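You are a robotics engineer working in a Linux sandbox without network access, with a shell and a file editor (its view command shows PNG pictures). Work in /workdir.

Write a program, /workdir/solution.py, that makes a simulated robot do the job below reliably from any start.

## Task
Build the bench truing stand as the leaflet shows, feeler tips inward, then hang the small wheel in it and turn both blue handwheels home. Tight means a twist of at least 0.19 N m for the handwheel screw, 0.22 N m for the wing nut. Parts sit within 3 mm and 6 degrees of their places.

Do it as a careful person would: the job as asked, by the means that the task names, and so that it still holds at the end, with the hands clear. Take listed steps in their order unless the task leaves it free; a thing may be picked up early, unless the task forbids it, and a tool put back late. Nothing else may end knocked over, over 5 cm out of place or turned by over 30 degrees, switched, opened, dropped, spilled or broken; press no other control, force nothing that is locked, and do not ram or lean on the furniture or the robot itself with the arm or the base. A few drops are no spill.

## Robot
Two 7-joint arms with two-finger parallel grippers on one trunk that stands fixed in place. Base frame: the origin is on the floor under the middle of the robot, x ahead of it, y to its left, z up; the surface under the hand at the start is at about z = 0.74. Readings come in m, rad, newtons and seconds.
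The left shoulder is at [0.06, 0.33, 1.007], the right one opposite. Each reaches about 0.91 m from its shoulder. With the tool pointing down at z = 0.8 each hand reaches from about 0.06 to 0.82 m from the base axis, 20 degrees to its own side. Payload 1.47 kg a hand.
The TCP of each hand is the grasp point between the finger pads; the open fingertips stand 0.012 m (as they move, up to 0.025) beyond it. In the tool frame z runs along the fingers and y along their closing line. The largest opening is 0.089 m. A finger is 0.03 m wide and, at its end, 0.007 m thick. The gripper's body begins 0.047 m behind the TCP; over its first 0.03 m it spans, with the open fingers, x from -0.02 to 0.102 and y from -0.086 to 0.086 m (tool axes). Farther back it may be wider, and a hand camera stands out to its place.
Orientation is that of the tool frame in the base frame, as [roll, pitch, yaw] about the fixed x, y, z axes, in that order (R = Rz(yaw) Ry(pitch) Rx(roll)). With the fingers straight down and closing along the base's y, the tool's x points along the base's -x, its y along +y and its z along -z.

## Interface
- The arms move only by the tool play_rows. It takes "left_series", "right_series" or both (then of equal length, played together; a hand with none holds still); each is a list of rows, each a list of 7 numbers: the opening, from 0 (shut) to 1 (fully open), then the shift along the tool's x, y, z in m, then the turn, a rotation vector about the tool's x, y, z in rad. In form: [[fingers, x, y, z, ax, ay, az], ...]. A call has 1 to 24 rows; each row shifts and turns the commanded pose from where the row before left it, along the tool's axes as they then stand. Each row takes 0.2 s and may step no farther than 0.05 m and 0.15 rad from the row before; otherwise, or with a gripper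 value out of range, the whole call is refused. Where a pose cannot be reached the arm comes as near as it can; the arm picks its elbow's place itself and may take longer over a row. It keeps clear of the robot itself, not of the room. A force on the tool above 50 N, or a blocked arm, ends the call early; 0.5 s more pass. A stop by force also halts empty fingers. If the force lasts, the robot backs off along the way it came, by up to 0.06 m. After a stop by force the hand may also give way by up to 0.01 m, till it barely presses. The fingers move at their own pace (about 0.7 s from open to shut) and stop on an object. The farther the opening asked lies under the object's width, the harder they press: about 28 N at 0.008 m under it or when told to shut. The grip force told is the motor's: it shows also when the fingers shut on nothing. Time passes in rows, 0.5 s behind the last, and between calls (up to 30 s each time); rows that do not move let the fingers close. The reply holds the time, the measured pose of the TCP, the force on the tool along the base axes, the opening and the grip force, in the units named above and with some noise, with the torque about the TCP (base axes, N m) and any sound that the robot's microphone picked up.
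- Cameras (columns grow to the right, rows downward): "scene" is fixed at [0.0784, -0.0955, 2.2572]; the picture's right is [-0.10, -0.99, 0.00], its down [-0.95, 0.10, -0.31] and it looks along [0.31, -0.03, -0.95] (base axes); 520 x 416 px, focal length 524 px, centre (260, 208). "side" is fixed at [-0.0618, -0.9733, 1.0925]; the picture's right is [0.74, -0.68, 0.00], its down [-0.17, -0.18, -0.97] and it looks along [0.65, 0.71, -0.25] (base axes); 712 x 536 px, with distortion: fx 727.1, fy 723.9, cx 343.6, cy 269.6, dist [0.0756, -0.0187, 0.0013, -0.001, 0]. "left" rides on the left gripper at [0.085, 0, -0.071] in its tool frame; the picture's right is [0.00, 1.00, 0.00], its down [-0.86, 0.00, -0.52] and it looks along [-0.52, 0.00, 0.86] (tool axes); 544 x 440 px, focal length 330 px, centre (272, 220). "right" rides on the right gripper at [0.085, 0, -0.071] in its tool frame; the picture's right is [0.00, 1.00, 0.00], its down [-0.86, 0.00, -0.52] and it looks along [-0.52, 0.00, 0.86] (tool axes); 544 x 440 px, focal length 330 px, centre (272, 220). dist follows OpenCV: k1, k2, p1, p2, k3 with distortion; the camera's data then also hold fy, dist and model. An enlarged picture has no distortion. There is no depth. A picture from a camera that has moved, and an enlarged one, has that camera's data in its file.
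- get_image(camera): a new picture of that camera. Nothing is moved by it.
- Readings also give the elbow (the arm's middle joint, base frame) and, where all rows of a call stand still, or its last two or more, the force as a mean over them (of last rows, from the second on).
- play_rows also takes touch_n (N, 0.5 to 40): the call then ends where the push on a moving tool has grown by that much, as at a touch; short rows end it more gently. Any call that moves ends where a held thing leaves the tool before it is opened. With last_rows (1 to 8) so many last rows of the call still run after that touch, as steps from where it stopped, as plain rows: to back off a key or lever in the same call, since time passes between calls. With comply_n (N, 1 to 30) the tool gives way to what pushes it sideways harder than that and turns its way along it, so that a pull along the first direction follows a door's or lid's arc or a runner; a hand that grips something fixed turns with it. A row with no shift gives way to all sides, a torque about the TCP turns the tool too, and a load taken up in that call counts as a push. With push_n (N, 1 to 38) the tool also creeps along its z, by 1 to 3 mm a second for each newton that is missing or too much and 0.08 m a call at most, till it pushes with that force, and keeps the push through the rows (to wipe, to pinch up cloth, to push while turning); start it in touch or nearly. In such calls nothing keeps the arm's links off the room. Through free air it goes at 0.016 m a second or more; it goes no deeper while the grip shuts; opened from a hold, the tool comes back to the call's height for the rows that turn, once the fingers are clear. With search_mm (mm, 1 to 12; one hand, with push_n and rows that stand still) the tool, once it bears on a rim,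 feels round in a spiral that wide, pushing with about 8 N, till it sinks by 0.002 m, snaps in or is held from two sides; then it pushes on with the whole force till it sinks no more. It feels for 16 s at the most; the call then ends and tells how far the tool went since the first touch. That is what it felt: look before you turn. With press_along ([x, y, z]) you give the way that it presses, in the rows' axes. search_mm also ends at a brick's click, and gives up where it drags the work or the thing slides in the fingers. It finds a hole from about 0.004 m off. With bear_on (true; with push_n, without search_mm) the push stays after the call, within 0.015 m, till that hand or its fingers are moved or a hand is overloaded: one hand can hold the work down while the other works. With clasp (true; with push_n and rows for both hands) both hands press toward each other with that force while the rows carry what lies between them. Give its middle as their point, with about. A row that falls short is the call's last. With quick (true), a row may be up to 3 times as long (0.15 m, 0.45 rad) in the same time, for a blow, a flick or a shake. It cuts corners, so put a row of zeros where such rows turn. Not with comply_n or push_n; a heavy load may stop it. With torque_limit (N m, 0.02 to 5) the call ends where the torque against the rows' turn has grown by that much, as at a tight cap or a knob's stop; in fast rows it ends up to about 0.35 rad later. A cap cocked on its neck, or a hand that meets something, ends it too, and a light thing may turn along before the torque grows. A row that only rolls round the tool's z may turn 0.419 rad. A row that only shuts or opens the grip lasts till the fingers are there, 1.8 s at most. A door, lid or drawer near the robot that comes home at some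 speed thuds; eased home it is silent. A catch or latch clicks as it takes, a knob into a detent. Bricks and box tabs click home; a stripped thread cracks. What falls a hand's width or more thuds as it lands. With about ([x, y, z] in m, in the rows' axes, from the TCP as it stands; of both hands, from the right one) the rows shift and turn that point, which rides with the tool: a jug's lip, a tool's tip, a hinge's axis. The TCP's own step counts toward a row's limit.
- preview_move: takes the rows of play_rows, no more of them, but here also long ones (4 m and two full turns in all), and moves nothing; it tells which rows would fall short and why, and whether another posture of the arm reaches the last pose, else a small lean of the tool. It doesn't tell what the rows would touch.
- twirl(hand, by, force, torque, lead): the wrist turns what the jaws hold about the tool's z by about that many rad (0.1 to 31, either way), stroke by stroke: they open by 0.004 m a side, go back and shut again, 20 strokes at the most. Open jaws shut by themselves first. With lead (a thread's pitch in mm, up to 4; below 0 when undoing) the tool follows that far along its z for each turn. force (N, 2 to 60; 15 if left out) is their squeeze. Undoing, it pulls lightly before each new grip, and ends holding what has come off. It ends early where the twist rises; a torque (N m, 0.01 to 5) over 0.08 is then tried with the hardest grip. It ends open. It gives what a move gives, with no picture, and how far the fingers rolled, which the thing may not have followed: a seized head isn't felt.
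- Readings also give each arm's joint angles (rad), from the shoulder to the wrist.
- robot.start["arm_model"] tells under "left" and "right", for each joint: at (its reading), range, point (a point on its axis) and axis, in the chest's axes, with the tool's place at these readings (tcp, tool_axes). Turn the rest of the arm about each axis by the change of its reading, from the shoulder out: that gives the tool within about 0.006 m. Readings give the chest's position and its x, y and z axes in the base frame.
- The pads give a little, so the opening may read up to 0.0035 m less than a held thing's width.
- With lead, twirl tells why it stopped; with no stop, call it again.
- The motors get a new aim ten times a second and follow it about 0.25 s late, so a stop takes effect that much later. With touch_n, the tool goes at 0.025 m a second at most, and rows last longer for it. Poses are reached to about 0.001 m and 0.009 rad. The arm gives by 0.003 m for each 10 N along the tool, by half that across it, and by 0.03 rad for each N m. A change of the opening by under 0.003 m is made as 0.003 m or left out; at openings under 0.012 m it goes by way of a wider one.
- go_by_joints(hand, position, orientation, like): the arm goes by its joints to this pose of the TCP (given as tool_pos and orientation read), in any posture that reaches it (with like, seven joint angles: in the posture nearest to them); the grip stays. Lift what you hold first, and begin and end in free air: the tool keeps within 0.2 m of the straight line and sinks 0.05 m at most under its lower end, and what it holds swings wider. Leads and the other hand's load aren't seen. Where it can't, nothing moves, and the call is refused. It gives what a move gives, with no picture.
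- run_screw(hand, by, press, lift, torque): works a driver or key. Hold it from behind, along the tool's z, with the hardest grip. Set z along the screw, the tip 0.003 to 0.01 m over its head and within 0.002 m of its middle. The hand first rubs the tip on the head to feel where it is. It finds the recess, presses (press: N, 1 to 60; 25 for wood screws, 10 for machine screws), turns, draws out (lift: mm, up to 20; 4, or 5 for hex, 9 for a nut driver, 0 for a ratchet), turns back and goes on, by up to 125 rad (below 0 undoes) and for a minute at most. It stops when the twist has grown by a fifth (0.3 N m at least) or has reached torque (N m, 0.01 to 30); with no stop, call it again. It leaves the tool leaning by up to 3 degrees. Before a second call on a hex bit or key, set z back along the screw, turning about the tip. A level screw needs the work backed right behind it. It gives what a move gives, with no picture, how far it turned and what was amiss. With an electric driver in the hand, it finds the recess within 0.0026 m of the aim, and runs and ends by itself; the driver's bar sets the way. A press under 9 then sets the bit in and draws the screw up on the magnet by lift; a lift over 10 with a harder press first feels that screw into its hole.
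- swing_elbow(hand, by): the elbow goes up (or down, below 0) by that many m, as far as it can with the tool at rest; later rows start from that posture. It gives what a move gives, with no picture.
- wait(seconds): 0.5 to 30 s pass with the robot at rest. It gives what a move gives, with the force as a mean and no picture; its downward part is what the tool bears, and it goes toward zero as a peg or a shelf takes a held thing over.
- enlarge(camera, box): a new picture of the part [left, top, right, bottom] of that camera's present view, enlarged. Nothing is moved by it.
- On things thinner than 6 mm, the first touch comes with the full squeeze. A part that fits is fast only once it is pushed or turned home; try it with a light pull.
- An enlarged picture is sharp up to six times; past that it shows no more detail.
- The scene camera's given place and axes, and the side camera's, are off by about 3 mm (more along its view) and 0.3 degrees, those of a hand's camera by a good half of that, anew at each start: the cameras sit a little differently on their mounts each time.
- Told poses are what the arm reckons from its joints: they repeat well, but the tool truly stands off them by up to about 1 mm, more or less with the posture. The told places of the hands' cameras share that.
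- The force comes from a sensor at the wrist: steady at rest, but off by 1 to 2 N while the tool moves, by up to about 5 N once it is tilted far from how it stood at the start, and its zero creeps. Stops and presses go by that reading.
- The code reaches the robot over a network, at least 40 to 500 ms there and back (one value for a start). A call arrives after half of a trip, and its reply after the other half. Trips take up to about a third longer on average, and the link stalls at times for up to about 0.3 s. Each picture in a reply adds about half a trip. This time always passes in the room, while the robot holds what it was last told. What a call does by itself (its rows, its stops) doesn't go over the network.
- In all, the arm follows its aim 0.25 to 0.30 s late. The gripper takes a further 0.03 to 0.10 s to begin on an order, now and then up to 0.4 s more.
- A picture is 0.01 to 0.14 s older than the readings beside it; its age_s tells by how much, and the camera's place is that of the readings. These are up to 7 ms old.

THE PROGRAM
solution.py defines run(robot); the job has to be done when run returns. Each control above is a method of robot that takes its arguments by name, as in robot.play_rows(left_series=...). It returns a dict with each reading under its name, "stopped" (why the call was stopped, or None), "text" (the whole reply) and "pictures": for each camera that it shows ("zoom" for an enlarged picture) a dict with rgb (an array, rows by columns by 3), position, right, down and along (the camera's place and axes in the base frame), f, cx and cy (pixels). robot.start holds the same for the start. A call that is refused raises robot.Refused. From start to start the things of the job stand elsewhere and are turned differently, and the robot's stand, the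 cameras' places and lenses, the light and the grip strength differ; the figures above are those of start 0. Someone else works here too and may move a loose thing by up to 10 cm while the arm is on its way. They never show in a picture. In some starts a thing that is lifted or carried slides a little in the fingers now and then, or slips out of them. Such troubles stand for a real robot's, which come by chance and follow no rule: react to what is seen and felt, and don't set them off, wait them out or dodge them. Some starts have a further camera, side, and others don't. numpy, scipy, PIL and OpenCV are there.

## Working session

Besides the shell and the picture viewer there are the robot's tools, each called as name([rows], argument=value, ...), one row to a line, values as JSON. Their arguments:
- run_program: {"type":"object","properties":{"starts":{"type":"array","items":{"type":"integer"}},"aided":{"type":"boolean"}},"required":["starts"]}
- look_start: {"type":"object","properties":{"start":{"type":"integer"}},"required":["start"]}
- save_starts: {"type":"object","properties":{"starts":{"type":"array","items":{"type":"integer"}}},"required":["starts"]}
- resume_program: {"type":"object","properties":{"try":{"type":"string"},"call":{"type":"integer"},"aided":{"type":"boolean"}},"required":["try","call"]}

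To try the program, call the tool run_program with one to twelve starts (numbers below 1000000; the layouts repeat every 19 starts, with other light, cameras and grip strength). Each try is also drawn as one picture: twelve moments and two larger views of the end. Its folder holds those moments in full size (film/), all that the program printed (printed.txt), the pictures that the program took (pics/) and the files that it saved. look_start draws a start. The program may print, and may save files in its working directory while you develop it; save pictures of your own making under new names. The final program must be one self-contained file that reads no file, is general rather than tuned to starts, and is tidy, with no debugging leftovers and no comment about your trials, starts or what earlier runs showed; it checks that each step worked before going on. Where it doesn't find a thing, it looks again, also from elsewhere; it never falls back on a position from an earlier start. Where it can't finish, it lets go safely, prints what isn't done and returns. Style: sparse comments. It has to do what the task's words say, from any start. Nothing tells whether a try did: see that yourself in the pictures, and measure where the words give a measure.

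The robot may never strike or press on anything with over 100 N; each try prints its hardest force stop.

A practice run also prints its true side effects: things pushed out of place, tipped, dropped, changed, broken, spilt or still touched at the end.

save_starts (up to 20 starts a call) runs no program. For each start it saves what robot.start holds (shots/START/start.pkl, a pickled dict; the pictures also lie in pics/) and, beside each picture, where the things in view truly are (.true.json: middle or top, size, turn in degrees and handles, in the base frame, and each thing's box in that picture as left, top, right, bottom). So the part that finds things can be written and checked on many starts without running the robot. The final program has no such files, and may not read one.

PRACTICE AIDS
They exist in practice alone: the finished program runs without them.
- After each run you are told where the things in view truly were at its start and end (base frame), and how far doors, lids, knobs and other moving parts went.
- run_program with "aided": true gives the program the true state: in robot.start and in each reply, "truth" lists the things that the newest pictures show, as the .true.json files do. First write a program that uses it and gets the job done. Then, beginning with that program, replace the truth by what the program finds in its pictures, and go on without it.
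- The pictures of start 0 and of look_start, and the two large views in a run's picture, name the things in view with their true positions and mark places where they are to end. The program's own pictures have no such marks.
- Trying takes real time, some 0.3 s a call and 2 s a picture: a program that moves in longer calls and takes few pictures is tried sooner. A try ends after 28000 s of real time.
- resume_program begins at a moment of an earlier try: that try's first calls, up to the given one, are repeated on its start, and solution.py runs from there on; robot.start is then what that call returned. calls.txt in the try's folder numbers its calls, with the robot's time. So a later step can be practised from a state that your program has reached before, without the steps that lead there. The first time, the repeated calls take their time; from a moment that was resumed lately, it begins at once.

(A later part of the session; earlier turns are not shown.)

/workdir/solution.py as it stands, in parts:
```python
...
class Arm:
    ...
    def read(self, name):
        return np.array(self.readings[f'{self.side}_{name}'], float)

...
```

run_program(starts=[197,210,212,214,215,216,219,221,222,224,236,244])

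```text
start 197: the program ran to its end; ended at 1349 s after 737 calls; force stops 0; side effects: none; picture: runs/053_start197/film.png
truly, at the start (base frame, m): stand base middle [0.442, -0.053, 0.762], turned -90.0 degrees; stand upright middle [0.549, -0.324, 0.823], turned -4.0 degrees; stand upright middle [0.54, 0.243, 0.823], turned 3.0 degrees; stud washer middle [0.612, -0.449, 0.759], turned -100.0 degrees; stud washer middle [0.558, -0.44, 0.759], turned -100.0 degrees; stud washer middle [0.504, -0.43, 0.759], turned -100.0 degrees; gauge bar middle [0.325, -0.517, 0.751], turned -9.0 degrees; rim feeler middle [0.431, -0.474, 0.785], turned -10.0 degrees; rim feeler middle [0.441, -0.418, 0.785], turned -10.0 degrees; small spoked wheel middle [0.563, 0.372, 0.858], turned -162.0 degrees; wing nut middle [0.685, -0.504, 0.748], turned -20.0 degrees; wing nut middle [0.449, -0.291, 0.748], turned -69.0 degrees; wing nut middle [0.711, -0.45, 0.748], turned 11.0 degrees; handwheel screw middle [0.342, -0.379, 0.773], turned -151.0 degrees; handwheel screw middle [0.352, 0.21, 0.773], turned -1.0 degrees; leaflet middle [0.673, -0.05, 0.873], turned -90.0 degrees
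truly, at the end (base frame, m): stand base middle [0.442, -0.053, 0.762], turned -90.0 degrees; stand upright middle [0.502, -0.163, 0.849], turned 90.0 degrees; stand upright middle [0.502, 0.056, 0.849], turned -92.0 degrees; stud washer middle [0.361, -0.053, 0.773], turned -45.0 degrees; stud washer middle [0.501, -0.203, 0.773], turned -74.0 degrees; stud washer middle [0.502, 0.096, 0.773], turned -135.0 degrees; gauge bar middle [0.4, -0.053, 0.777], turned -90.0 degrees; rim feeler middle [0.442, -0.082, 0.807], turned -90.0 degrees; rim feeler middle [0.442, -0.025, 0.807], turned 90.0 degrees; small spoked wheel middle [0.502, -0.054, 0.916], turned 0.0 degrees; wing nut middle [0.362, -0.053, 0.785], turned -153.0 degrees; wing nut middle [0.502, 0.097, 0.785], turned 117.0 degrees; wing nut middle [0.501, -0.203, 0.785], turned 27.0 degrees; handwheel screw middle [0.502, -0.141, 0.916], turned 0.0 degrees; handwheel screw middle [0.502, 0.035, 0.916], turned -180.0 degrees; screw cradle middle [0.345, -0.385, 0.758], turned -68.0 degrees
The stand is built, the wheel hangs in it and both handwheels are home.

start 210: the program ran to its end; ended at 1319 s after 698 calls; force stops 0; side effects: none; picture: runs/053_start210/film.png
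truly, at the start (base frame, m): stand base middle [0.369, 0.045, 0.762], turned -91.0 degrees; stand upright middle [0.43, -0.244, 0.823], turned 3.0 degrees; stand upright middle [0.482, 0.346, 0.823], turned -3.0 degrees; stud washer middle [0.572, -0.325, 0.759], turned -93.0 degrees; stud washer middle [0.517, -0.322, 0.759], turned -93.0 degrees; stud washer middle [0.462, -0.319, 0.759], turned -93.0 degrees; gauge bar middle [0.286, -0.393, 0.751], turned 171.0 degrees; rim feeler middle [0.396, -0.371, 0.785], turned -3.0 degrees; rim feeler middle [0.399, -0.315, 0.785], turned -3.0 degrees; small spoked wheel middle [0.516, 0.465, 0.858], turned 175.0 degrees; wing nut middle [0.651, -0.202, 0.748], turned 145.0 degrees; wing nut middle [0.64, -0.356, 0.748], turned 138.0 degrees; wing nut middle [0.603, -0.419, 0.748], turned 50.0 degrees; handwheel screw middle [0.305, -0.211, 0.773], turned -161.0 degrees; handwheel screw middle [0.294, 0.349, 0.773], turned -18.0 degrees; leaflet middle [0.597, 0.09, 0.873], turned -90.0 degrees
truly, at the end (base frame, m): stand base middle [0.369, 0.045, 0.762], turned -91.0 degrees; stand upright middle [0.426, -0.066, 0.849], turned 94.0 degrees; stand upright middle [0.432, 0.153, 0.849], turned -90.0 degrees; stud washer middle [0.29, 0.047, 0.773], turned 163.0 degrees; stud washer middle [0.426, -0.106, 0.773], turned -137.0 degrees; stud washer middle [0.433, 0.194, 0.773], turned 44.0 degrees; gauge bar middle [0.327, 0.046, 0.777], turned -91.0 degrees; rim feeler middle [0.369, 0.017, 0.807], turned -91.0 degrees; rim feeler middle [0.37, 0.073, 0.807], turned 89.0 degrees; small spoked wheel middle [0.429, 0.043, 0.916], turned -1.0 degrees; wing nut middle [0.432, 0.193, 0.785], turned 96.0 degrees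; wing nut middle [0.426, -0.106, 0.785], turned -155.0 degrees; wing nut middle [0.289, 0.047, 0.785], turned -170.0 degrees; handwheel screw middle [0.427, -0.044, 0.916], turned -1.0 degrees; handwheel screw middle [0.432, 0.132, 0.916], turned 179.0 degrees; screw cradle middle [0.297, 0.355, 0.758], turned 64.0 degrees
The stand is built, the wheel hangs in it and both handwheels are home.

start 212: the program ran to its end; ended at 1502 s after 825 calls; force stops 0; side effects: none; picture: runs/053_start212/film.png
truly, at the start (base frame, m): stand base middle [0.426, -0.02, 0.762], turned -93.0 degrees; stand upright middle [0.466, -0.268, 0.823], turned -2.0 degrees; stand upright middle [0.488, 0.278, 0.823], turned -28.0 degrees; stud washer middle [0.633, -0.374, 0.759], turned -92.0 degrees; stud washer middle [0.578, -0.372, 0.759], turned -92.0 degrees; stud washer middle [0.523, -0.37, 0.759], turned -92.0 degrees; gauge bar middle [0.33, -0.43, 0.751], turned -39.0 degrees; rim feeler middle [0.457, -0.423, 0.785], turned -2.0 degrees; rim feeler middle [0.459, -0.367, 0.785], turned -2.0 degrees; small spoked wheel middle [0.522, 0.43, 0.858], turned -164.0 degrees; wing nut middle [0.7, -0.39, 0.748], turned -80.0 degrees; wing nut middle [0.569, -0.45, 0.758], turned 11.0 degrees; wing nut middle [0.439, -0.516, 0.748], turned 77.0 degrees; handwheel screw middle [0.356, -0.282, 0.773], turned -172.0 degrees; handwheel screw middle [0.321, 0.276, 0.773], turned -17.0 degrees; leaflet middle [0.68, 0.023, 0.873], turned -93.0 degrees
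truly, at the end (base frame, m): stand base middle [0.426, -0.02, 0.762], turned -93.0 degrees; stand upright middle [0.48, -0.132, 0.849], turned 92.0 degrees; stand upright middle [0.491, 0.086, 0.849], turned -101.0 degrees; stud washer middle [0.347, -0.016, 0.773], turned -94.0 degrees; stud washer middle [0.478, -0.173, 0.773], turned 42.0 degrees; stud washer middle [0.494, 0.126, 0.773], turned 176.0 degrees; gauge bar middle [0.384, -0.018, 0.777], turned -93.0 degrees; rim feeler middle [0.424, -0.049, 0.807], turned -93.0 degrees; small spoked wheel middle [0.485, -0.024, 0.916], turned -3.0 degrees; wing nut middle [0.494, 0.127, 0.785], turned 122.0 degrees; wing nut middle [0.478, -0.173, 0.785], turned 27.0 degrees; wing nut middle [0.346, -0.016, 0.785], turned -154.0 degrees; handwheel screw middle [0.481, -0.111, 0.916], turned 177.0 degrees; handwheel screw middle [0.49, 0.065, 0.916], turned 177.0 degrees; wheel chock middle [0.521, 0.43, 0.761], turned -74.0 degrees; screw cradle middle [0.355, -0.289, 0.758], turned -90.0 degrees
Trying again: the gauge bar cannot be lined up with its place.
Trying again: the handwheel has left the fingers.
The stand is built, the wheel hangs in it and both handwheels are home.

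start 214: the program ran to its end; ended at 1269 s after 734 calls; force stops 0; side effects: none; picture: runs/053_start214/film.png
truly, at the start (base frame, m): stand base middle [0.419, 0.001, 0.762], turned -85.0 degrees; stand upright middle [0.546, -0.3, 0.823], turned 2.0 degrees; stand upright middle [0.658, 0.243, 0.823], turned 1.0 degrees; stud washer middle [0.615, -0.367, 0.759], turned -90.0 degrees; stud washer middle [0.56, -0.367, 0.759], turned -90.0 degrees; stud washer middle [0.505, -0.367, 0.759], turned -90.0 degrees; gauge bar middle [0.337, -0.418, 0.751], turned 73.0 degrees; rim feeler middle [0.441, -0.423, 0.785], turned 0.0 degrees; rim feeler middle [0.441, -0.367, 0.785], turned 0.0 degrees; small spoked wheel middle [0.537, 0.407, 0.858], turned -157.0 degrees; wing nut middle [0.432, -0.493, 0.748], turned 69.0 degrees; wing nut middle [0.425, -0.27, 0.748], turned 79.0 degrees; wing nut middle [0.687, -0.314, 0.748], turned -165.0 degrees; handwheel screw middle [0.331, -0.269, 0.773], turned 167.0 degrees; handwheel screw middle [0.361, 0.269, 0.773], turned 5.0 degrees; wing nut board middle [0.53, -0.395, 0.754], turned -90.0 degrees
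truly, at the end (base frame, m): stand base middle [0.419, 0.001, 0.762], turned -85.0 degrees; stand upright middle [0.488, -0.103, 0.849], turned 94.0 degrees; stand upright middle [0.47, 0.115, 0.849], turned -88.0 degrees; stud washer middle [0.339, -0.005, 0.773], turned -25.0 degrees; stud washer middle [0.49, -0.144, 0.773], turned 139.0 degrees; stud washer middle [0.466, 0.155, 0.773], turned -145.0 degrees; gauge bar middle [0.377, -0.002, 0.777], turned -85.0 degrees; rim feeler middle [0.422, -0.027, 0.807], turned -85.0 degrees; rim feeler middle [0.417, 0.029, 0.807], turned 95.0 degrees; small spoked wheel middle [0.478, 0.006, 0.916], turned 5.0 degrees; wing nut middle [0.339, -0.006, 0.785], turned 98.0 degrees; wing nut middle [0.466, 0.155, 0.785], turned 126.0 degrees; wing nut middle [0.491, -0.144, 0.785], turned 35.0 degrees; handwheel screw middle [0.486, -0.082, 0.916], turned 5.0 degrees; handwheel screw middle [0.472, 0.094, 0.916], turned -175.0 degrees; wheel chock middle [0.537, 0.407, 0.761], turned -68.0 degrees
The stand is built, the wheel hangs in it and both handwheels are home.

start 215: the program ran to its end; ended at 1289 s after 769 calls; force stops 0; side effects: none; picture: runs/053_start215/film.png
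truly, at the start (base frame, m): stand base middle [0.486, 0.09, 0.762], turned 80.0 degrees; stand upright middle [0.596, -0.175, 0.823], turned 9.0 degrees; stand upright middle [0.646, 0.34, 0.823], turned 2.0 degrees; stud washer middle [0.666, -0.265, 0.759], turned -87.0 degrees; stud washer middle [0.611, -0.267, 0.759], turned -87.0 degrees; stud washer middle [0.556, -0.27, 0.759], turned -87.0 degrees; gauge bar middle [0.383, -0.338, 0.751], turned -56.0 degrees; rim feeler middle [0.495, -0.329, 0.785], turned 3.0 degrees; rim feeler middle [0.492, -0.273, 0.785], turned 3.0 degrees; small spoked wheel middle [0.682, 0.488, 0.858], turned 177.0 degrees; wing nut middle [0.707, -0.163, 0.748], turned -127.0 degrees; wing nut middle [0.569, -0.396, 0.748], turned -138.0 degrees; wing nut middle [0.486, -0.22, 0.748], turned -135.0 degrees; handwheel screw middle [0.356, -0.184, 0.773], turned -176.0 degrees; handwheel screw middle [0.487, 0.428, 0.773], turned -10.0 degrees; screw cradle middle [0.355, -0.19, 0.758], turned -93.0 degrees
truly, at the end (base frame, m): stand base middle [0.486, 0.09, 0.762], turned 80.0 degrees; stand upright middle [0.407, -0.006, 0.849], turned 82.0 degrees; stand upright middle [0.447, 0.209, 0.849], turned -91.0 degrees; stud washer middle [0.564, 0.075, 0.773], turned 139.0 degrees; stud washer middle [0.453, 0.249, 0.773], turned -175.0 degrees; stud washer middle [0.4, -0.046, 0.773], turned -10.0 degrees; gauge bar middle [0.526, 0.082, 0.777], turned 80.0 degrees; rim feeler middle [0.49, 0.118, 0.807], turned 80.0 degrees; rim feeler middle [0.481, 0.062, 0.807], turned -100.0 degrees; small spoked wheel middle [0.427, 0.1, 0.916], turned 170.0 degrees; wing nut middle [0.453, 0.249, 0.785], turned -73.0 degrees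; wing nut middle [0.564, 0.076, 0.785], turned -136.0 degrees; wing nut middle [0.4, -0.047, 0.785], turned -151.0 degrees; handwheel screw middle [0.411, 0.014, 0.916], turned -11.0 degrees; handwheel screw middle [0.443, 0.188, 0.916], turned 170.0 degrees; screw cradle middle [0.489, 0.434, 0.758], turned 73.0 degrees
Trying again: the washer is not at its place.
Trying again: the washer seems to be at its place after all.
Trying again: the washer is not at its place.
Trying again: the washer seems to be at its place after all.
The stand is built, the wheel hangs in it and both handwheels are home.

start 216: the program ran to its end; ended at 1484 s after 800 calls; force stops 0; side effects: none; picture: runs/053_start216/film.png
truly, at the start (base frame, m): stand base middle [0.442, -0.053, 0.762], turned -90.0 degrees; stand upright middle [0.549, -0.324, 0.823], turned -4.0 degrees; stand upright middle [0.54, 0.243, 0.823], turned 3.0 degrees; stud washer middle [0.612, -0.449, 0.759], turned -100.0 degrees; stud washer middle [0.558, -0.44, 0.759], turned -100.0 degrees; stud washer middle [0.504, -0.43, 0.759], turned -100.0 degrees; gauge bar middle [0.325, -0.517, 0.751], turned -9.0 degrees; rim feeler middle [0.431, -0.474, 0.785], turned -10.0 degrees; rim feeler middle [0.441, -0.418, 0.785], turned -10.0 degrees; small spoked wheel middle [0.563, 0.372, 0.858], turned -162.0 degrees; wing nut middle [0.685, -0.504, 0.748], turned -20.0 degrees; wing nut middle [0.449, -0.291, 0.748], turned -69.0 degrees; wing nut middle [0.711, -0.45, 0.748], turned 11.0 degrees; handwheel screw middle [0.342, -0.379, 0.773], turned -151.0 degrees; handwheel screw middle [0.352, 0.21, 0.773], turned -1.0 degrees; screw cradle middle [0.344, -0.386, 0.758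], turned -68.0 degrees
truly, at the end (base frame, m): stand base middle [0.442, -0.054, 0.762], turned -90.0 degrees; stand upright middle [0.502, -0.164, 0.849], turned 92.0 degrees; stand upright middle [0.502, 0.055, 0.849], turned -95.0 degrees; stud washer middle [0.362, -0.053, 0.773], turned -90.0 degrees; stud washer middle [0.502, -0.204, 0.773], turned -135.0 degrees; stud washer middle [0.503, 0.096, 0.773], turned 180.0 degrees; gauge bar middle [0.401, -0.054, 0.777], turned -90.0 degrees; rim feeler middle [0.443, -0.082, 0.807], turned -90.0 degrees; rim feeler middle [0.442, -0.026, 0.807], turned 89.0 degrees; small spoked wheel middle [0.503, -0.055, 0.916], turned 180.0 degrees; wing nut middle [0.362, -0.054, 0.785], turned -79.0 degrees; wing nut middle [0.502, 0.096, 0.785], turned 117.0 degrees; wing nut middle [0.502, -0.204, 0.785], turned 27.0 degrees; handwheel screw middle [0.502, -0.143, 0.916], turned 0.0 degrees; handwheel screw middle [0.502, 0.034, 0.916], turned -180.0 degrees; screw cradle middle [0.342, -0.37, 0.758], turned -79.0 degrees
Trying again: the handwheel has left the fingers.
The stand is built, the wheel hangs in it and both handwheels are home.

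start 219: the program ran to its end; ended at 1454 s after 715 calls; force stops 0; side effects: none; picture: runs/053_start219/film.png
truly, at the start (base frame, m): stand base middle [0.567, -0.022, 0.762], turned -87.0 degrees; stand upright middle [0.687, -0.286, 0.823], turned 7.0 degrees; stand upright middle [0.58, 0.277, 0.823], turned 5.0 degrees; stud washer middle [0.715, -0.367, 0.759], turned -90.0 degrees; stud washer middle [0.66, -0.367, 0.759], turned -90.0 degrees; stud washer middle [0.605, -0.367, 0.759], turned -90.0 degrees; gauge bar middle [0.433, -0.442, 0.751], turned 112.0 degrees; rim feeler middle [0.541, -0.423, 0.785], turned 0.0 degrees; rim feeler middle [0.541, -0.367, 0.785], turned 0.0 degrees; small spoked wheel middle [0.61, 0.416, 0.858], turned -168.0 degrees; wing nut middle [0.815, -0.289, 0.748], turned -74.0 degrees; wing nut middle [0.534, -0.321, 0.748], turned -152.0 degrees; wing nut middle [0.783, -0.365, 0.748], turned -164.0 degrees; handwheel screw middle [0.426, -0.31, 0.773], turned -171.0 degrees; handwheel screw middle [0.427, 0.243, 0.773], turned 18.0 degrees; screw cradle middle [0.427, 0.25, 0.758], turned 100.0 degrees
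truly, at the end (base frame, m): stand base middle [0.567, -0.021, 0.762], turned -87.0 degrees; stand upright middle [0.632, -0.128, 0.849], turned 100.0 degrees; stand upright middle [0.622, 0.091, 0.849], turned -87.0 degrees; stud washer middle [0.487, -0.025, 0.773], turned 33.0 degrees; stud washer middle [0.634, -0.168, 0.773], turned -133.0 degrees; stud washer middle [0.62, 0.131, 0.773], turned 93.0 degrees; gauge bar middle [0.525, -0.023, 0.777], turned -87.0 degrees; rim feeler middle [0.568, -0.049, 0.807], turned -87.0 degrees; rim feeler middle [0.566, 0.008, 0.807], turned 93.0 degrees; small spoked wheel middle [0.626, -0.019, 0.916], turned 3.0 degrees; wing nut middle [0.634, -0.168, 0.785], turned 39.0 degrees; wing nut middle [0.619, 0.132, 0.785], turned -90.0 degrees; wing nut middle [0.487, -0.025, 0.785], turned 42.0 degrees; handwheel screw middle [0.631, -0.107, 0.916], turned 3.0 degrees; handwheel screw middle [0.622, 0.07, 0.916], turned -178.0 degrees; screw cradle middle [0.426, -0.315, 0.758], turned -88.0 degrees
Trying again: the handwheel has left the fingers.
The stand is built, the wheel hangs in it and both handwheels are home.

start 221: the program ran to its end; ended at 1251 s after 699 calls; force stops 2, the hardest at 50 N; side effects: none; picture: runs/053_start221/film.png
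truly, at the start (base frame, m): stand base middle [0.559, 0.017, 0.762], turned -90.0 degrees; stand upright middle [0.664, -0.214, 0.823], turned 2.0 degrees; stand upright middle [0.603, 0.256, 0.823], turned -10.0 degrees; stud washer middle [0.715, -0.317, 0.759], turned -90.0 degrees; stud washer middle [0.66, -0.317, 0.759], turned -90.0 degrees; stud washer middle [0.605, -0.317, 0.759], turned -90.0 degrees; gauge bar middle [0.434, -0.448, 0.751], turned -13.0 degrees; rim feeler middle [0.541, -0.373, 0.785], turned 0.0 degrees; rim feeler middle [0.541, -0.317, 0.785], turned 0.0 degrees; small spoked wheel middle [0.628, 0.468, 0.858], turned -152.0 degrees; wing nut middle [0.691, -0.441, 0.748], turned 43.0 degrees; wing nut middle [0.812, -0.341, 0.748], turned -85.0 degrees; wing nut middle [0.6, -0.273, 0.748], turned -149.0 degrees; handwheel screw middle [0.435, -0.271, 0.773], turned 151.0 degrees; handwheel screw middle [0.445, 0.282, 0.773], turned -16.0 degrees; screw cradle middle [0.449, 0.288, 0.758], turned 66.0 degrees
truly, at the end (base frame, m): stand base middle [0.559, 0.017, 0.762], turned -90.0 degrees; stand upright middle [0.618, -0.093, 0.849], turned 89.0 degrees; stand upright middle [0.619, 0.126, 0.849], turned -91.0 degrees; stud washer middle [0.478, 0.017, 0.773], turned -62.0 degrees; stud washer middle [0.618, -0.134, 0.773], turned -135.0 degrees; stud washer middle [0.619, 0.166, 0.773], turned 105.0 degrees; gauge bar middle [0.516, 0.016, 0.777], turned -90.0 degrees; rim feeler middle [0.559, -0.012, 0.807], turned -90.0 degrees; rim feeler middle [0.558, 0.045, 0.807], turned 90.0 degrees; small spoked wheel middle [0.618, 0.017, 0.916], turned 0.0 degrees; wing nut middle [0.479, 0.017, 0.785], turned 39.0 degrees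; wing nut middle [0.618, -0.134, 0.785], turned 39.0 degrees; wing nut middle [0.62, 0.166, 0.785], turned 114.0 degrees; handwheel screw middle [0.618, -0.072, 0.916], turned 0.0 degrees; handwheel screw middle [0.619, 0.105, 0.916], turned 179.0 degrees; screw cradle middle [0.448, 0.288, 0.758], turned 66.0 degrees
Trying again: the right arm did not arrive (stopped in row 1 (right hand): the force on the tool passed its limit at 50 N (the readings are from after the stop); the commanded pose is now the measured one).
The stand is built, the wheel hangs in it and both handwheels are home.

start 222: the program ran to its end; ended at 1548 s after 747 calls; force stops 0; side effects: none; picture: runs/053_start222/film.png
truly, at the start (base frame, m): stand base middle [0.418, -0.009, 0.762], turned -79.0 degrees; stand upright middle [0.483, -0.256, 0.823], turned 0.0 degrees; stand upright middle [0.569, 0.237, 0.823], turned 1.0 degrees; stud washer middle [0.656, -0.359, 0.759], turned -82.0 degrees; stud washer middle [0.601, -0.368, 0.759], turned -82.0 degrees; stud washer middle [0.547, -0.376, 0.759], turned -82.0 degrees; gauge bar middle [0.346, -0.424, 0.751], turned 10.0 degrees; rim feeler middle [0.492, -0.44, 0.785], turned 8.0 degrees; rim feeler middle [0.484, -0.385, 0.785], turned 8.0 degrees; small spoked wheel middle [0.615, 0.358, 0.858], turned -169.0 degrees; wing nut middle [0.57, -0.511, 0.748], turned 98.0 degrees; wing nut middle [0.649, -0.278, 0.748], turned 77.0 degrees; wing nut middle [0.455, -0.508, 0.748], turned -5.0 degrees; handwheel screw middle [0.326, -0.286, 0.773], turned 178.0 degrees; handwheel screw middle [0.342, 0.263, 0.773], turned 32.0 degrees; wing nut board middle [0.576, -0.4, 0.754], turned -82.0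 degrees
truly, at the end (base frame, m): stand base middle [0.417, -0.009, 0.762], turned -79.0 degrees; stand upright middle [0.496, -0.105, 0.849], turned 108.0 degrees; stand upright middle [0.456, 0.11, 0.849], turned -85.0 degrees; stud washer middle [0.338, -0.023, 0.773], turned 70.0 degrees; stud washer middle [0.504, -0.145, 0.773], turned 70.0 degrees; stud washer middle [0.449, 0.15, 0.773], turned -169.0 degrees; gauge bar middle [0.376, -0.016, 0.777], turned -79.0 degrees; rim feeler middle [0.423, -0.036, 0.807], turned -80.0 degrees; rim feeler middle [0.412, 0.02, 0.807], turned 100.0 degrees; small spoked wheel middle [0.476, 0.003, 0.916], turned 11.0 degrees; wing nut middle [0.339, -0.024, 0.785], turned -98.0 degrees; wing nut middle [0.448, 0.15, 0.785], turned 107.0 degrees; wing nut middle [0.504, -0.145, 0.785], turned 8.0 degrees; handwheel screw middle [0.492, -0.084, 0.916], turned 11.0 degrees; handwheel screw middle [0.46, 0.09, 0.916], turned -169.0 degrees; screw cradle middle [0.324, -0.292, 0.758], turned -100.0 degrees
The stand is built, the wheel hangs in it and both handwheels are home.

start 224: the program ran to its end; ended at 1273 s after 755 calls; force stops 2, the hardest at 50 N; side effects: none; picture: runs/053_start224/film.png
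truly, at the start (base frame, m): stand base middle [0.554, 0.054, 0.762], turned -91.0 degrees; stand upright middle [0.749, -0.215, 0.823], turned -7.0 degrees; stand upright middle [0.607, 0.327, 0.823], turned 7.0 degrees; stud washer middle [0.715, -0.339, 0.759], turned -90.0 degrees; stud washer middle [0.66, -0.339, 0.759], turned -90.0 degrees; stud washer middle [0.605, -0.339, 0.759], turned -90.0 degrees; gauge bar middle [0.438, -0.43, 0.751], turned -101.0 degrees; rim feeler middle [0.541, -0.396, 0.785], turned 0.0 degrees; rim feeler middle [0.541, -0.34, 0.785], turned 0.0 degrees; small spoked wheel middle [0.603, 0.474, 0.858], turned 161.0 degrees; wing nut middle [0.53, -0.194, 0.748], turned -168.0 degrees; wing nut middle [0.792, -0.316, 0.748], turned -4.0 degrees; wing nut middle [0.384, -0.285, 0.748], turned 74.0 degrees; handwheel screw middle [0.448, -0.259, 0.773], turned -170.0 degrees; handwheel screw middle [0.408, 0.303, 0.773], turned 10.0 degrees; screw cradle middle [0.447, -0.266, 0.758], turned -88.0 degrees
truly, at the end (base frame, m): stand base middle [0.553, 0.054, 0.762], turned -91.0 degrees; stand upright middle [0.611, -0.057, 0.849], turned 89.0 degrees; stand upright middle [0.616, 0.161, 0.849], turned -94.0 degrees; stud washer middle [0.473, 0.056, 0.773], turned -155.0 degrees; stud washer middle [0.61, -0.098, 0.773], turned -136.0 degrees; stud washer middle [0.616, 0.202, 0.773], turned -17.0 degrees; gauge bar middle [0.511, 0.055, 0.777], turned -91.0 degrees; rim feeler middle [0.553, 0.026, 0.807], turned -91.0 degrees; rim feeler middle [0.554, 0.082, 0.807], turned 89.0 degrees; small spoked wheel middle [0.613, 0.052, 0.916], turned -1.0 degrees; wing nut middle [0.616, 0.202, 0.785], turned -81.0 degrees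; wing nut middle [0.61, -0.098, 0.785], turned -144.0 degrees; wing nut middle [0.473, 0.055, 0.785], turned -134.0 degrees; handwheel screw middle [0.612, -0.036, 0.916], turned -1.0 degrees; handwheel screw middle [0.616, 0.14, 0.916], turned 179.0 degrees; screw cradle middle [0.407, 0.309, 0.758], turned 92.0 degrees
Trying again: the washer does not go in.
Trying again: the wing nut has left the fingers.
The stand is built, the wheel hangs in it and both handwheels are home.

start 236: the program ran to its end; ended at 1447 s after 785 calls; force stops 0; side effects: none; picture: runs/053_start236/film.png
truly, at the start (base frame, m): stand base middle [0.409, 0.041, 0.762], turned -90.0 degrees; stand upright middle [0.55, -0.232, 0.823], turned 11.0 degrees; stand upright middle [0.521, 0.317, 0.823], turned -6.0 degrees; stud washer middle [0.619, -0.319, 0.759], turned -63.0 degrees; stud washer middle [0.57, -0.344, 0.759], turned -63.0 degrees; stud washer middle [0.521, -0.369, 0.759], turned -63.0 degrees; gauge bar middle [0.316, -0.371, 0.751], turned 1.0 degrees; rim feeler middle [0.49, -0.449, 0.785], turned 27.0 degrees; rim feeler middle [0.465, -0.399, 0.785], turned 27.0 degrees; small spoked wheel middle [0.478, 0.469, 0.858], turned 147.0 degrees; wing nut middle [0.457, -0.345, 0.748], turned 80.0 degrees; wing nut middle [0.687, -0.362, 0.748], turned -78.0 degrees; wing nut middle [0.353, -0.468, 0.748], turned 6.0 degrees; handwheel screw middle [0.276, -0.221, 0.773], turned 168.0 degrees; handwheel screw middle [0.288, 0.32, 0.773], turned 28.0 degrees; leaflet middle [0.643, 0.049, 0.873], turned -91.0 degrees
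truly, at the end (base frame, m): stand base middle [0.409, 0.041, 0.762], turned -90.0 degrees; stand upright middle [0.469, -0.068, 0.849], turned 93.0 degrees; stand upright middle [0.469, 0.15, 0.849], turned -94.0 degrees; stud washer middle [0.469, 0.191, 0.773], turned -166.0 degrees; stud washer middle [0.469, -0.108, 0.773], turned 106.0 degrees; stud washer middle [0.329, 0.041, 0.773], turned -58.0 degrees; gauge bar middle [0.367, 0.042, 0.777], turned -90.0 degrees; rim feeler middle [0.409, 0.013, 0.807], turned -90.0 degrees; rim feeler middle [0.41, 0.07, 0.807], turned 90.0 degrees; small spoked wheel middle [0.47, 0.041, 0.916], turned -180.0 degrees; wing nut middle [0.469, 0.191, 0.785], turned 111.0 degrees; wing nut middle [0.469, -0.109, 0.785], turned -151.0 degrees; wing nut middle [0.329, 0.041, 0.785], turned 30.0 degrees; handwheel screw middle [0.469, -0.047, 0.916], turned 0.0 degrees; handwheel screw middle [0.469, 0.129, 0.916], turned -180.0 degrees; wheel chock middle [0.478, 0.468, 0.761], turned -123.0 degrees
Trying again: the washer does not go in.
Trying again: the wing nut has left the fingers.
The stand is built, the wheel hangs in it and both handwheels are home.

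start 244: the program ran to its end; ended at 1622 s after 812 calls; force stops 1, the hardest at 50 N; side effects: none; picture: runs/053_start244/film.png
truly, at the start (base frame, m): stand base middle [0.425, 0.056, 0.762], turned -85.0 degrees; stand upright middle [0.479, -0.213, 0.823], turned -3.0 degrees; stand upright middle [0.537, 0.295, 0.823], turned 4.0 degrees; stud washer middle [0.624, -0.292, 0.759], turned -72.0 degrees; stud washer middle [0.572, -0.31, 0.759], turned -72.0 degrees; stud washer middle [0.519, -0.327, 0.759], turned -72.0 degrees; gauge bar middle [0.341, -0.411, 0.751], turned 14.0 degrees; rim feeler middle [0.477, -0.4, 0.785], turned 18.0 degrees; rim feeler middle [0.459, -0.347, 0.785], turned 18.0 degrees; small spoked wheel middle [0.641, 0.439, 0.858], turned 162.0 degrees; wing nut middle [0.589, -0.342, 0.758], turned 28.0 degrees; wing nut middle [0.642, -0.235, 0.748], turned -68.0 degrees; wing nut middle [0.713, -0.367, 0.748], turned -174.0 degrees; handwheel screw middle [0.355, -0.264, 0.773], turned -162.0 degrees; handwheel screw middle [0.391, 0.373, 0.773], turned -7.0 degrees; screw cradle middle [0.356, -0.271, 0.758], turned -80.0 degrees
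truly, at the end (base frame, m): stand base middle [0.425, 0.056, 0.762], turned -85.0 degrees; stand upright middle [0.493, -0.048, 0.849], turned 104.0 degrees; stand upright middle [0.477, 0.17, 0.849], turned -91.0 degrees; stud washer middle [0.473, 0.21, 0.773], turned -175.0 degrees; stud washer middle [0.498, -0.089, 0.773], turned -115.0 degrees; stud washer middle [0.345, 0.05, 0.773], turned 64.0 degrees; gauge bar middle [0.384, 0.053, 0.777], turned -85.0 degrees; rim feeler middle [0.428, 0.028, 0.807], turned -86.0 degrees; rim feeler middle [0.423, 0.085, 0.807], turned 94.0 degrees; small spoked wheel middle [0.486, 0.06, 0.916], turned -176.0 degrees; wing nut middle [0.497, -0.089, 0.785], turned 32.0 degrees; wing nut middle [0.473, 0.21, 0.785], turned -48.0 degrees; wing nut middle [0.346, 0.049, 0.785], turned -147.0 degrees; handwheel screw middle [0.492, -0.027, 0.916], turned 6.0 degrees; handwheel screw middle [0.479, 0.149, 0.916], turned -174.0 degrees; screw cradle middle [0.394, 0.379, 0.758], turned 76.0 degrees
Trying again: the handwheel is not at its place.
The stand is built, the wheel hangs in it and both handwheels are home.
```

```bash
cd /workdir/dev && python3 - <<'EOF'
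s=open('t_end.py').read()
i,j=s.index('D={'),s.index('N=dict')
D='''D={
197:"442 -53 -90|502 -163 502 56|361 -53 501 -203 502 96|400 -53|442 -82 442 -25|502 -54|362 -53 502 97 501 -203|502 -141 502 35",
210:"369 45 -91|426 -66 432 153|290 47 426 -106 433 194|327 46|369 17 370 73|429 43|432 193 426 -106 289 47|427 -44 432 132",
212:"426 -20 -93|480 -132 491 86|347 -16 478 -173 494 126|384 -18|424 -49|485 -24|494 127 478 -173 346 -16|481 -111 490 65",
214:"419 1 -85|488 -103 470 115|339 -5 490 -144 466 155|377 -2|422 -27 417 29|478 6|339 -6 466 155 491 -144|486 -82 472 94",
215:"486 90 80|407 -6 447 209|564 75 453 249 400 -46|526 82|490 118 481 62|427 100|453 249 564 76 400 -47|411 14 443 188",
216:"442 -54 -90|502 -164 502 55|362 -53 502 -204 503 96|401 -54|443 -82 442 -26|503 -55|362 -54 502 96 502 -204|502 -143 502 34",
219:"567 -21 -87|632 -128 622 91|487 -25 634 -168 620 131|525 -23|568 -49 566 8|626 -19|634 -168 619 132 487 -25|631 -107 622 70",
221:"559 17 -90|618 -93 619 126|478 17 618 -134 619 166|516 16|559 -12 558 45|618 17|479 17 618 -134 620 166|618 -72 619 105",
222:"417 -9 -79|496 -105 456 110|338 -23 504 -145 449 150|376 -16|423 -36 412 20|476 3|339 -24 448 150 504 -145|492 -84 460 90",
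224:"553 54 -91|611 -57 616 161|473 56 610 -98 616 202|511 55|553 26 554 82|613 52|616 202 610 -98 473 55|612 -36 616 140",
236:"409 41 -90|469 -68 469 150|469 191 469 -108 329 41|367 42|409 13 410 70|470 41|469 191 469 -109 329 41|469 -47 469 129",
244:"425 56 -85|493 -48 477 170|473 210 498 -89 345 50|384 53|428 28 423 85|486 60|497 -89 473 210 346 49|492 -27 479 149"}
'''
open('t_end3.py','w').write(s[:i]+D+s[j:])
EOF
python3 t_end3.py; cd ../runs; ls 053_start212 053_start212/film; cat 053_start212/printed.txt; grep -v -E "(play_rows|go_by_joints|enlarge|get_image|preview_move|swing_elbow|wait)$" 053_start{221,224,244}/calls.txt | head; cmp ../solution.py ../dev/final_053.py && echo same
```

```text
197 {'upright': 0.5, 'washer': 1.0, 'bar': 0.2, 'feeler': 0.9, 'wheel': 0.8, 'nut': 0.6, 'screw': 0.6}
210 {'upright': 0.5, 'washer': 1.0, 'bar': 0.2, 'feeler': 0.7, 'wheel': 0.6, 'nut': 0.7, 'screw': 1.0}
212 {'upright': 0.7, 'washer': 0.9, 'bar': 0.3, 'feeler': 1.0, 'wheel': 1.3, 'nut': 0.4, 'screw': 0.5}
214 {'upright': 0.4, 'washer': 1.4, 'bar': 0.5, 'feeler': 0.6, 'wheel': 0.8, 'nut': 0.6, 'screw': 0.6}
215 {'upright': 1.5, 'washer': 1.3, 'bar': 1.7, 'feeler': 1.0, 'wheel': 0.5, 'nut': 0.8, 'screw': 0.8}
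216 {'upright': 0.5, 'washer': 1.0, 'bar': 1.2, 'feeler': 1.0, 'wheel': 1.4, 'nut': 0.0, 'screw': 0.7}
219 {'upright': 0.8, 'washer': 1.1, 'bar': 0.2, 'feeler': 1.0, 'wheel': 1.4, 'nut': 0.6, 'screw': 0.9}
221 {'upright': 0.8, 'washer': 1.2, 'bar': 1.5, 'feeler': 1.2, 'wheel': 1.1, 'nut': 0.6, 'screw': 0.6}
222 {'upright': 0.8, 'washer': 1.5, 'bar': 1.1, 'feeler': 1.4, 'wheel': 0.7, 'nut': 0.6, 'screw': 1.2}
224 {'upright': 1.4, 'washer': 0.8, 'bar': 0.2, 'feeler': 0.6, 'wheel': 0.7, 'nut': 0.8, 'screw': 1.6}
236 {'upright': 0.5, 'washer': 1.0, 'bar': 1.0, 'feeler': 1.3, 'wheel': 1.0, 'nut': 0.0, 'screw': 0.3}
244 {'upright': 1.2, 'washer': 1.0, 'bar': 1.2, 'feeler': 1.0, 'wheel': 1.5, 'nut': 0.9, 'screw': 1.4}
053_start212:
calls.txt
film
film.png
pics
printed.txt
solution.py

053_start212/film:
00_0s.png
01_65s.png
02_100s.png
03_164s.png
04_256s.png
05_358s.png
06_547s.png
07_718s.png
08_888s.png
09_1096s.png
10_1280s.png
11_1502s.png
Trying again: the gauge bar cannot be lined up with its place.
Trying again: the handwheel has left the fingers.
The stand is built, the wheel hangs in it and both handwheels are home.
same
```

View /workdir/runs/053_start212/film.png

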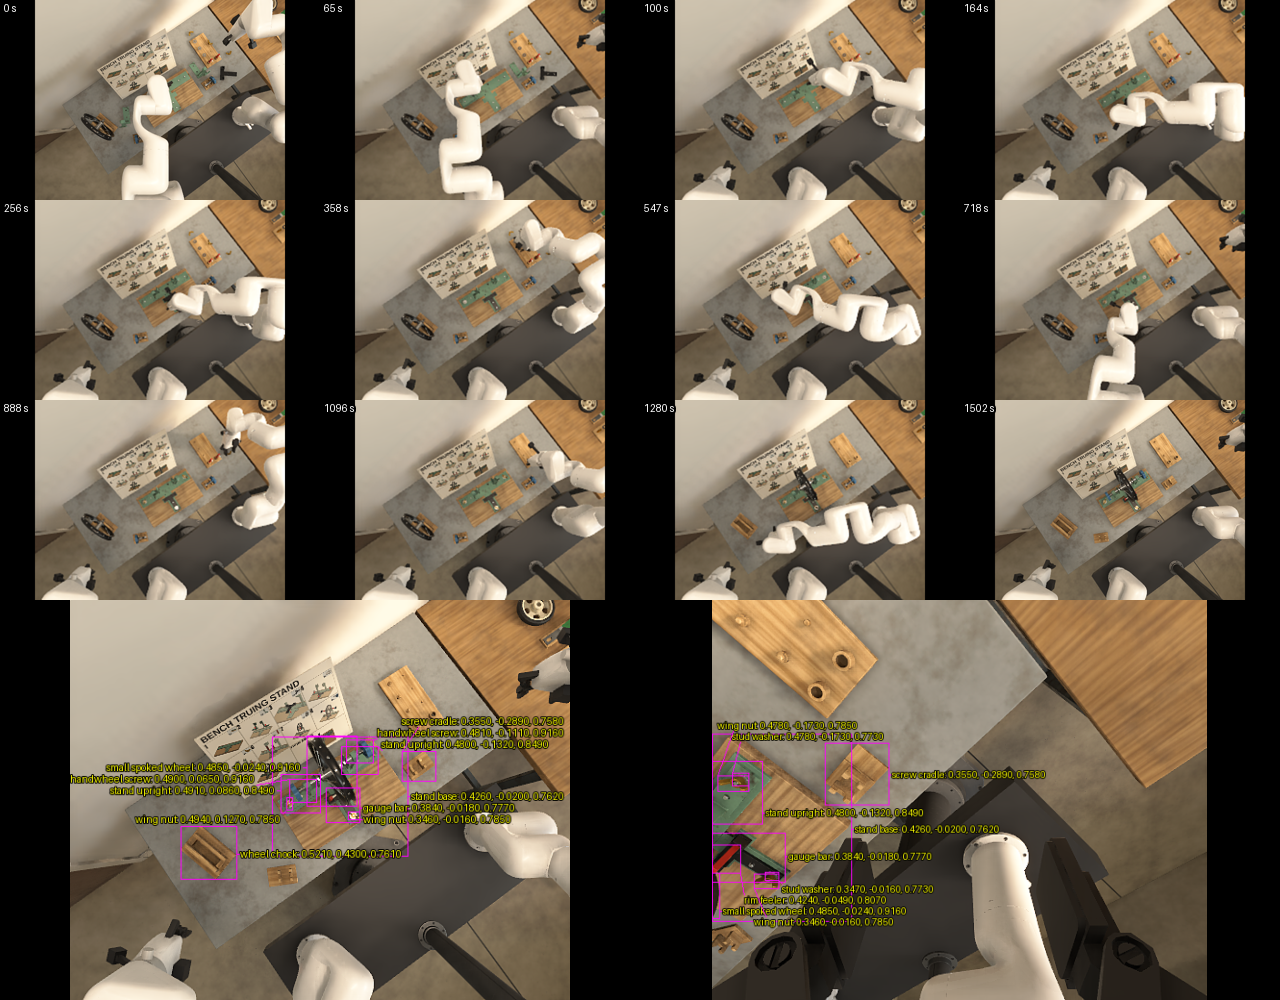

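```bash
cd /workdir && ./mm 6 0.42 $(ls runs/053_start212/pics/*.png | sed 's#runs/##' | sort -t/ -k3 -n | tail -24)
```

```text
['606_zoom.png', '608_zoom.png', '667_zoom.png', '676_zoom.png', '680_zoom.png', '682_zoom.png', '693_zoom.png', '697_zoom.png', '705_zoom.png', '711_zoom.png', '713_zoom.png', '722_zoom.png', '728_zoom.png', '741_zoom.png', '743_zoom.png', '755_zoom.png', '762_zoom.png', '773_zoom.png', '776_zoom.png', '786_zoom.png', '800_zoom.png', '832_zoom.png', '844_zoom.png', '853_zoom.png']
```

View /tmp/m.png

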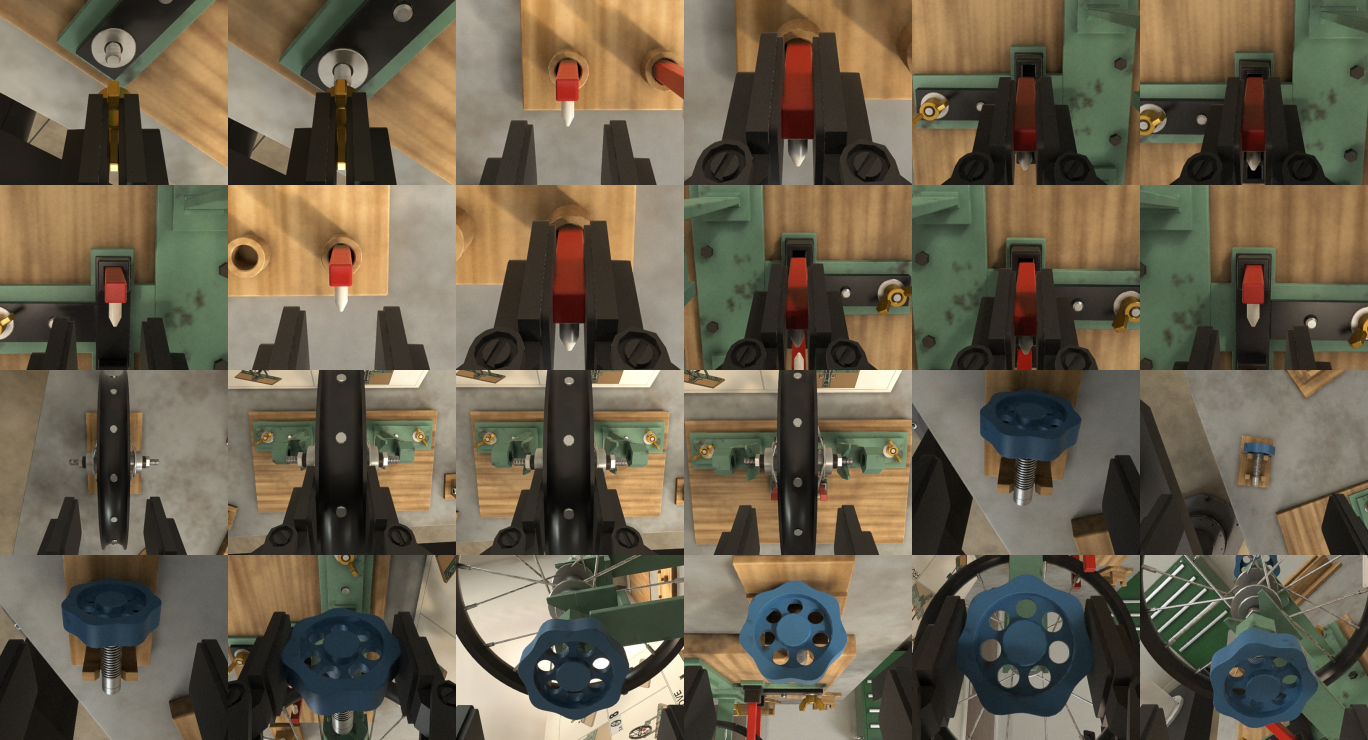

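```bash
cd /workdir && grep -H -i "passed its limit" runs/04[1-8]_start*/log.txt runs/05*_start*/log.txt | grep -v TROUBLE | cut -c1-170; for s in 221 224 244; do echo "== $s"; ls runs/053_start$s/pics/*.png | sed 's#.*/##; s/.png//; s/_zoom//' | sort -n | tail -n +12 | tr '\n' ' '; echo; done; grep -n "    def travel" -A62 src/f_arm.py
```

```text
runs/041_start111/log.txt:[430 822s]   reply play_rows stopped in row 1 (right hand): the force on the tool passed its limit at 50 N (the readings are from after the stop
runs/048_start145/log.txt:[213 373s]   reply play_rows stopped in row 7 (right hand): the force on the tool passed its limit at 50 N (the readings are from after the stop
== 221
023 034 036 049 057 069 072 080 085 103 105 117 123 141 143 154 163 169 180 182 191 194 198 208 211 219 223 227 247 254 260 272 279 287 298 301 364 378 386 390 401 404 457 473 480 487 497 500 559 569 573 575 584 588 599 603 605 614 620 633 635 644 648 660 673 707 716 729 
== 224
023 036 038 049 057 066 068 078 083 101 103 118 120 135 141 155 158 163 172 178 191 193 200 203 206 217 219 230 238 247 265 267 276 279 285 307 310 323 325 385 400 406 413 428 435 440 453 455 511 522 532 539 543 553 555 611 619 623 625 634 638 648 654 656 662 668 679 681 691 696 708 721 758 767 780 
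== 244
026 042 044 057 064 076 079 089 095 107 109 118 124 143 145 154 163 169 183 185 195 198 202 214 216 224 227 233 252 260 268 283 291 299 311 313 375 378 390 397 404 418 420 483 501 508 516 533 540 545 558 560 616 626 631 634 644 648 655 661 663 673 679 693 695 705 711 723 736 772 787 798 802 805 816 818 848 
294:    def travel(self, goal, fixed, gap=None):
295-        """Goes round the fixed boxes to the goal, in hops that bow but little."""
296-        if not self.held and apart(self.aim, goal)[0] > 30:
297-            self.back_off(fixed)
298-        if gap is not None and gap < self.opening - 1:
299-            self.set_gap(gap)
300-        if max(apart(self.aim, goal)) > 0.01:
301-            Q = self.route(goal, fixed, 20)
302-            Q = Q if len(Q) else self.route(goal, fixed, 90)
303-            if not len(Q):
304-                raise Trouble(f'the {self.side} arm finds no free way')
305-            postures = []
306-            for a, b in zip(Q, Q[1:]):
307-                p = self.chain.forward(np.linspace(a, b, 9))[0][:, :3, 3]
308-                bow = np.linalg.norm(p - np.linspace(p[0], p[-1], 9), axis=1).max()
309-                postures += list(np.linspace(a, b, int(max(np.sqrt(bow / 45), np.abs(b - a).max() / 2.4)) + 2)[1:])
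310-            for T, q in zip([*self.chain.forward(np.array(postures))[0][:-1], goal], postures):
311-                self.hop(T, q)
312-        if gap is not None and gap > self.opening + 1:
313-            self.set_gap(gap)
314-
315-    def picture(self):
316-        return self.robot.get_image(camera=self.side)['pictures'][self.side]
317-
318-    def view(self, picture, gap=None):
319-        return View(picture, self.side, self.mount, self.white, self.gap if gap is None else gap)
320-
321-    def look(self, point=None, span=0.0):
322-        """A picture; with a point, enlarged so that it shows about `span` round it."""
323-        if point is None:
324-            return self.view(self.picture())
325-        q, lens = apply(inv(self.pose @ self.mount), point), self.lens
326-        size, scale = np.array(lens['rgb'].shape[1::-1]), lens['f'] / max(q[2], 1)
327-        half = size / 2 * np.clip(2 * span * scale / size[1], 1 / 6, 1)
328-        middle = np.clip((lens['cx'], lens['cy']) + scale * q[:2], half, size - half)
329-        part = np.r_[middle - half, middle + half].round().astype(int).tolist()
330-        return self.view(self.robot.enlarge(camera=self.side, box=part)['pictures']['zoom'])
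```

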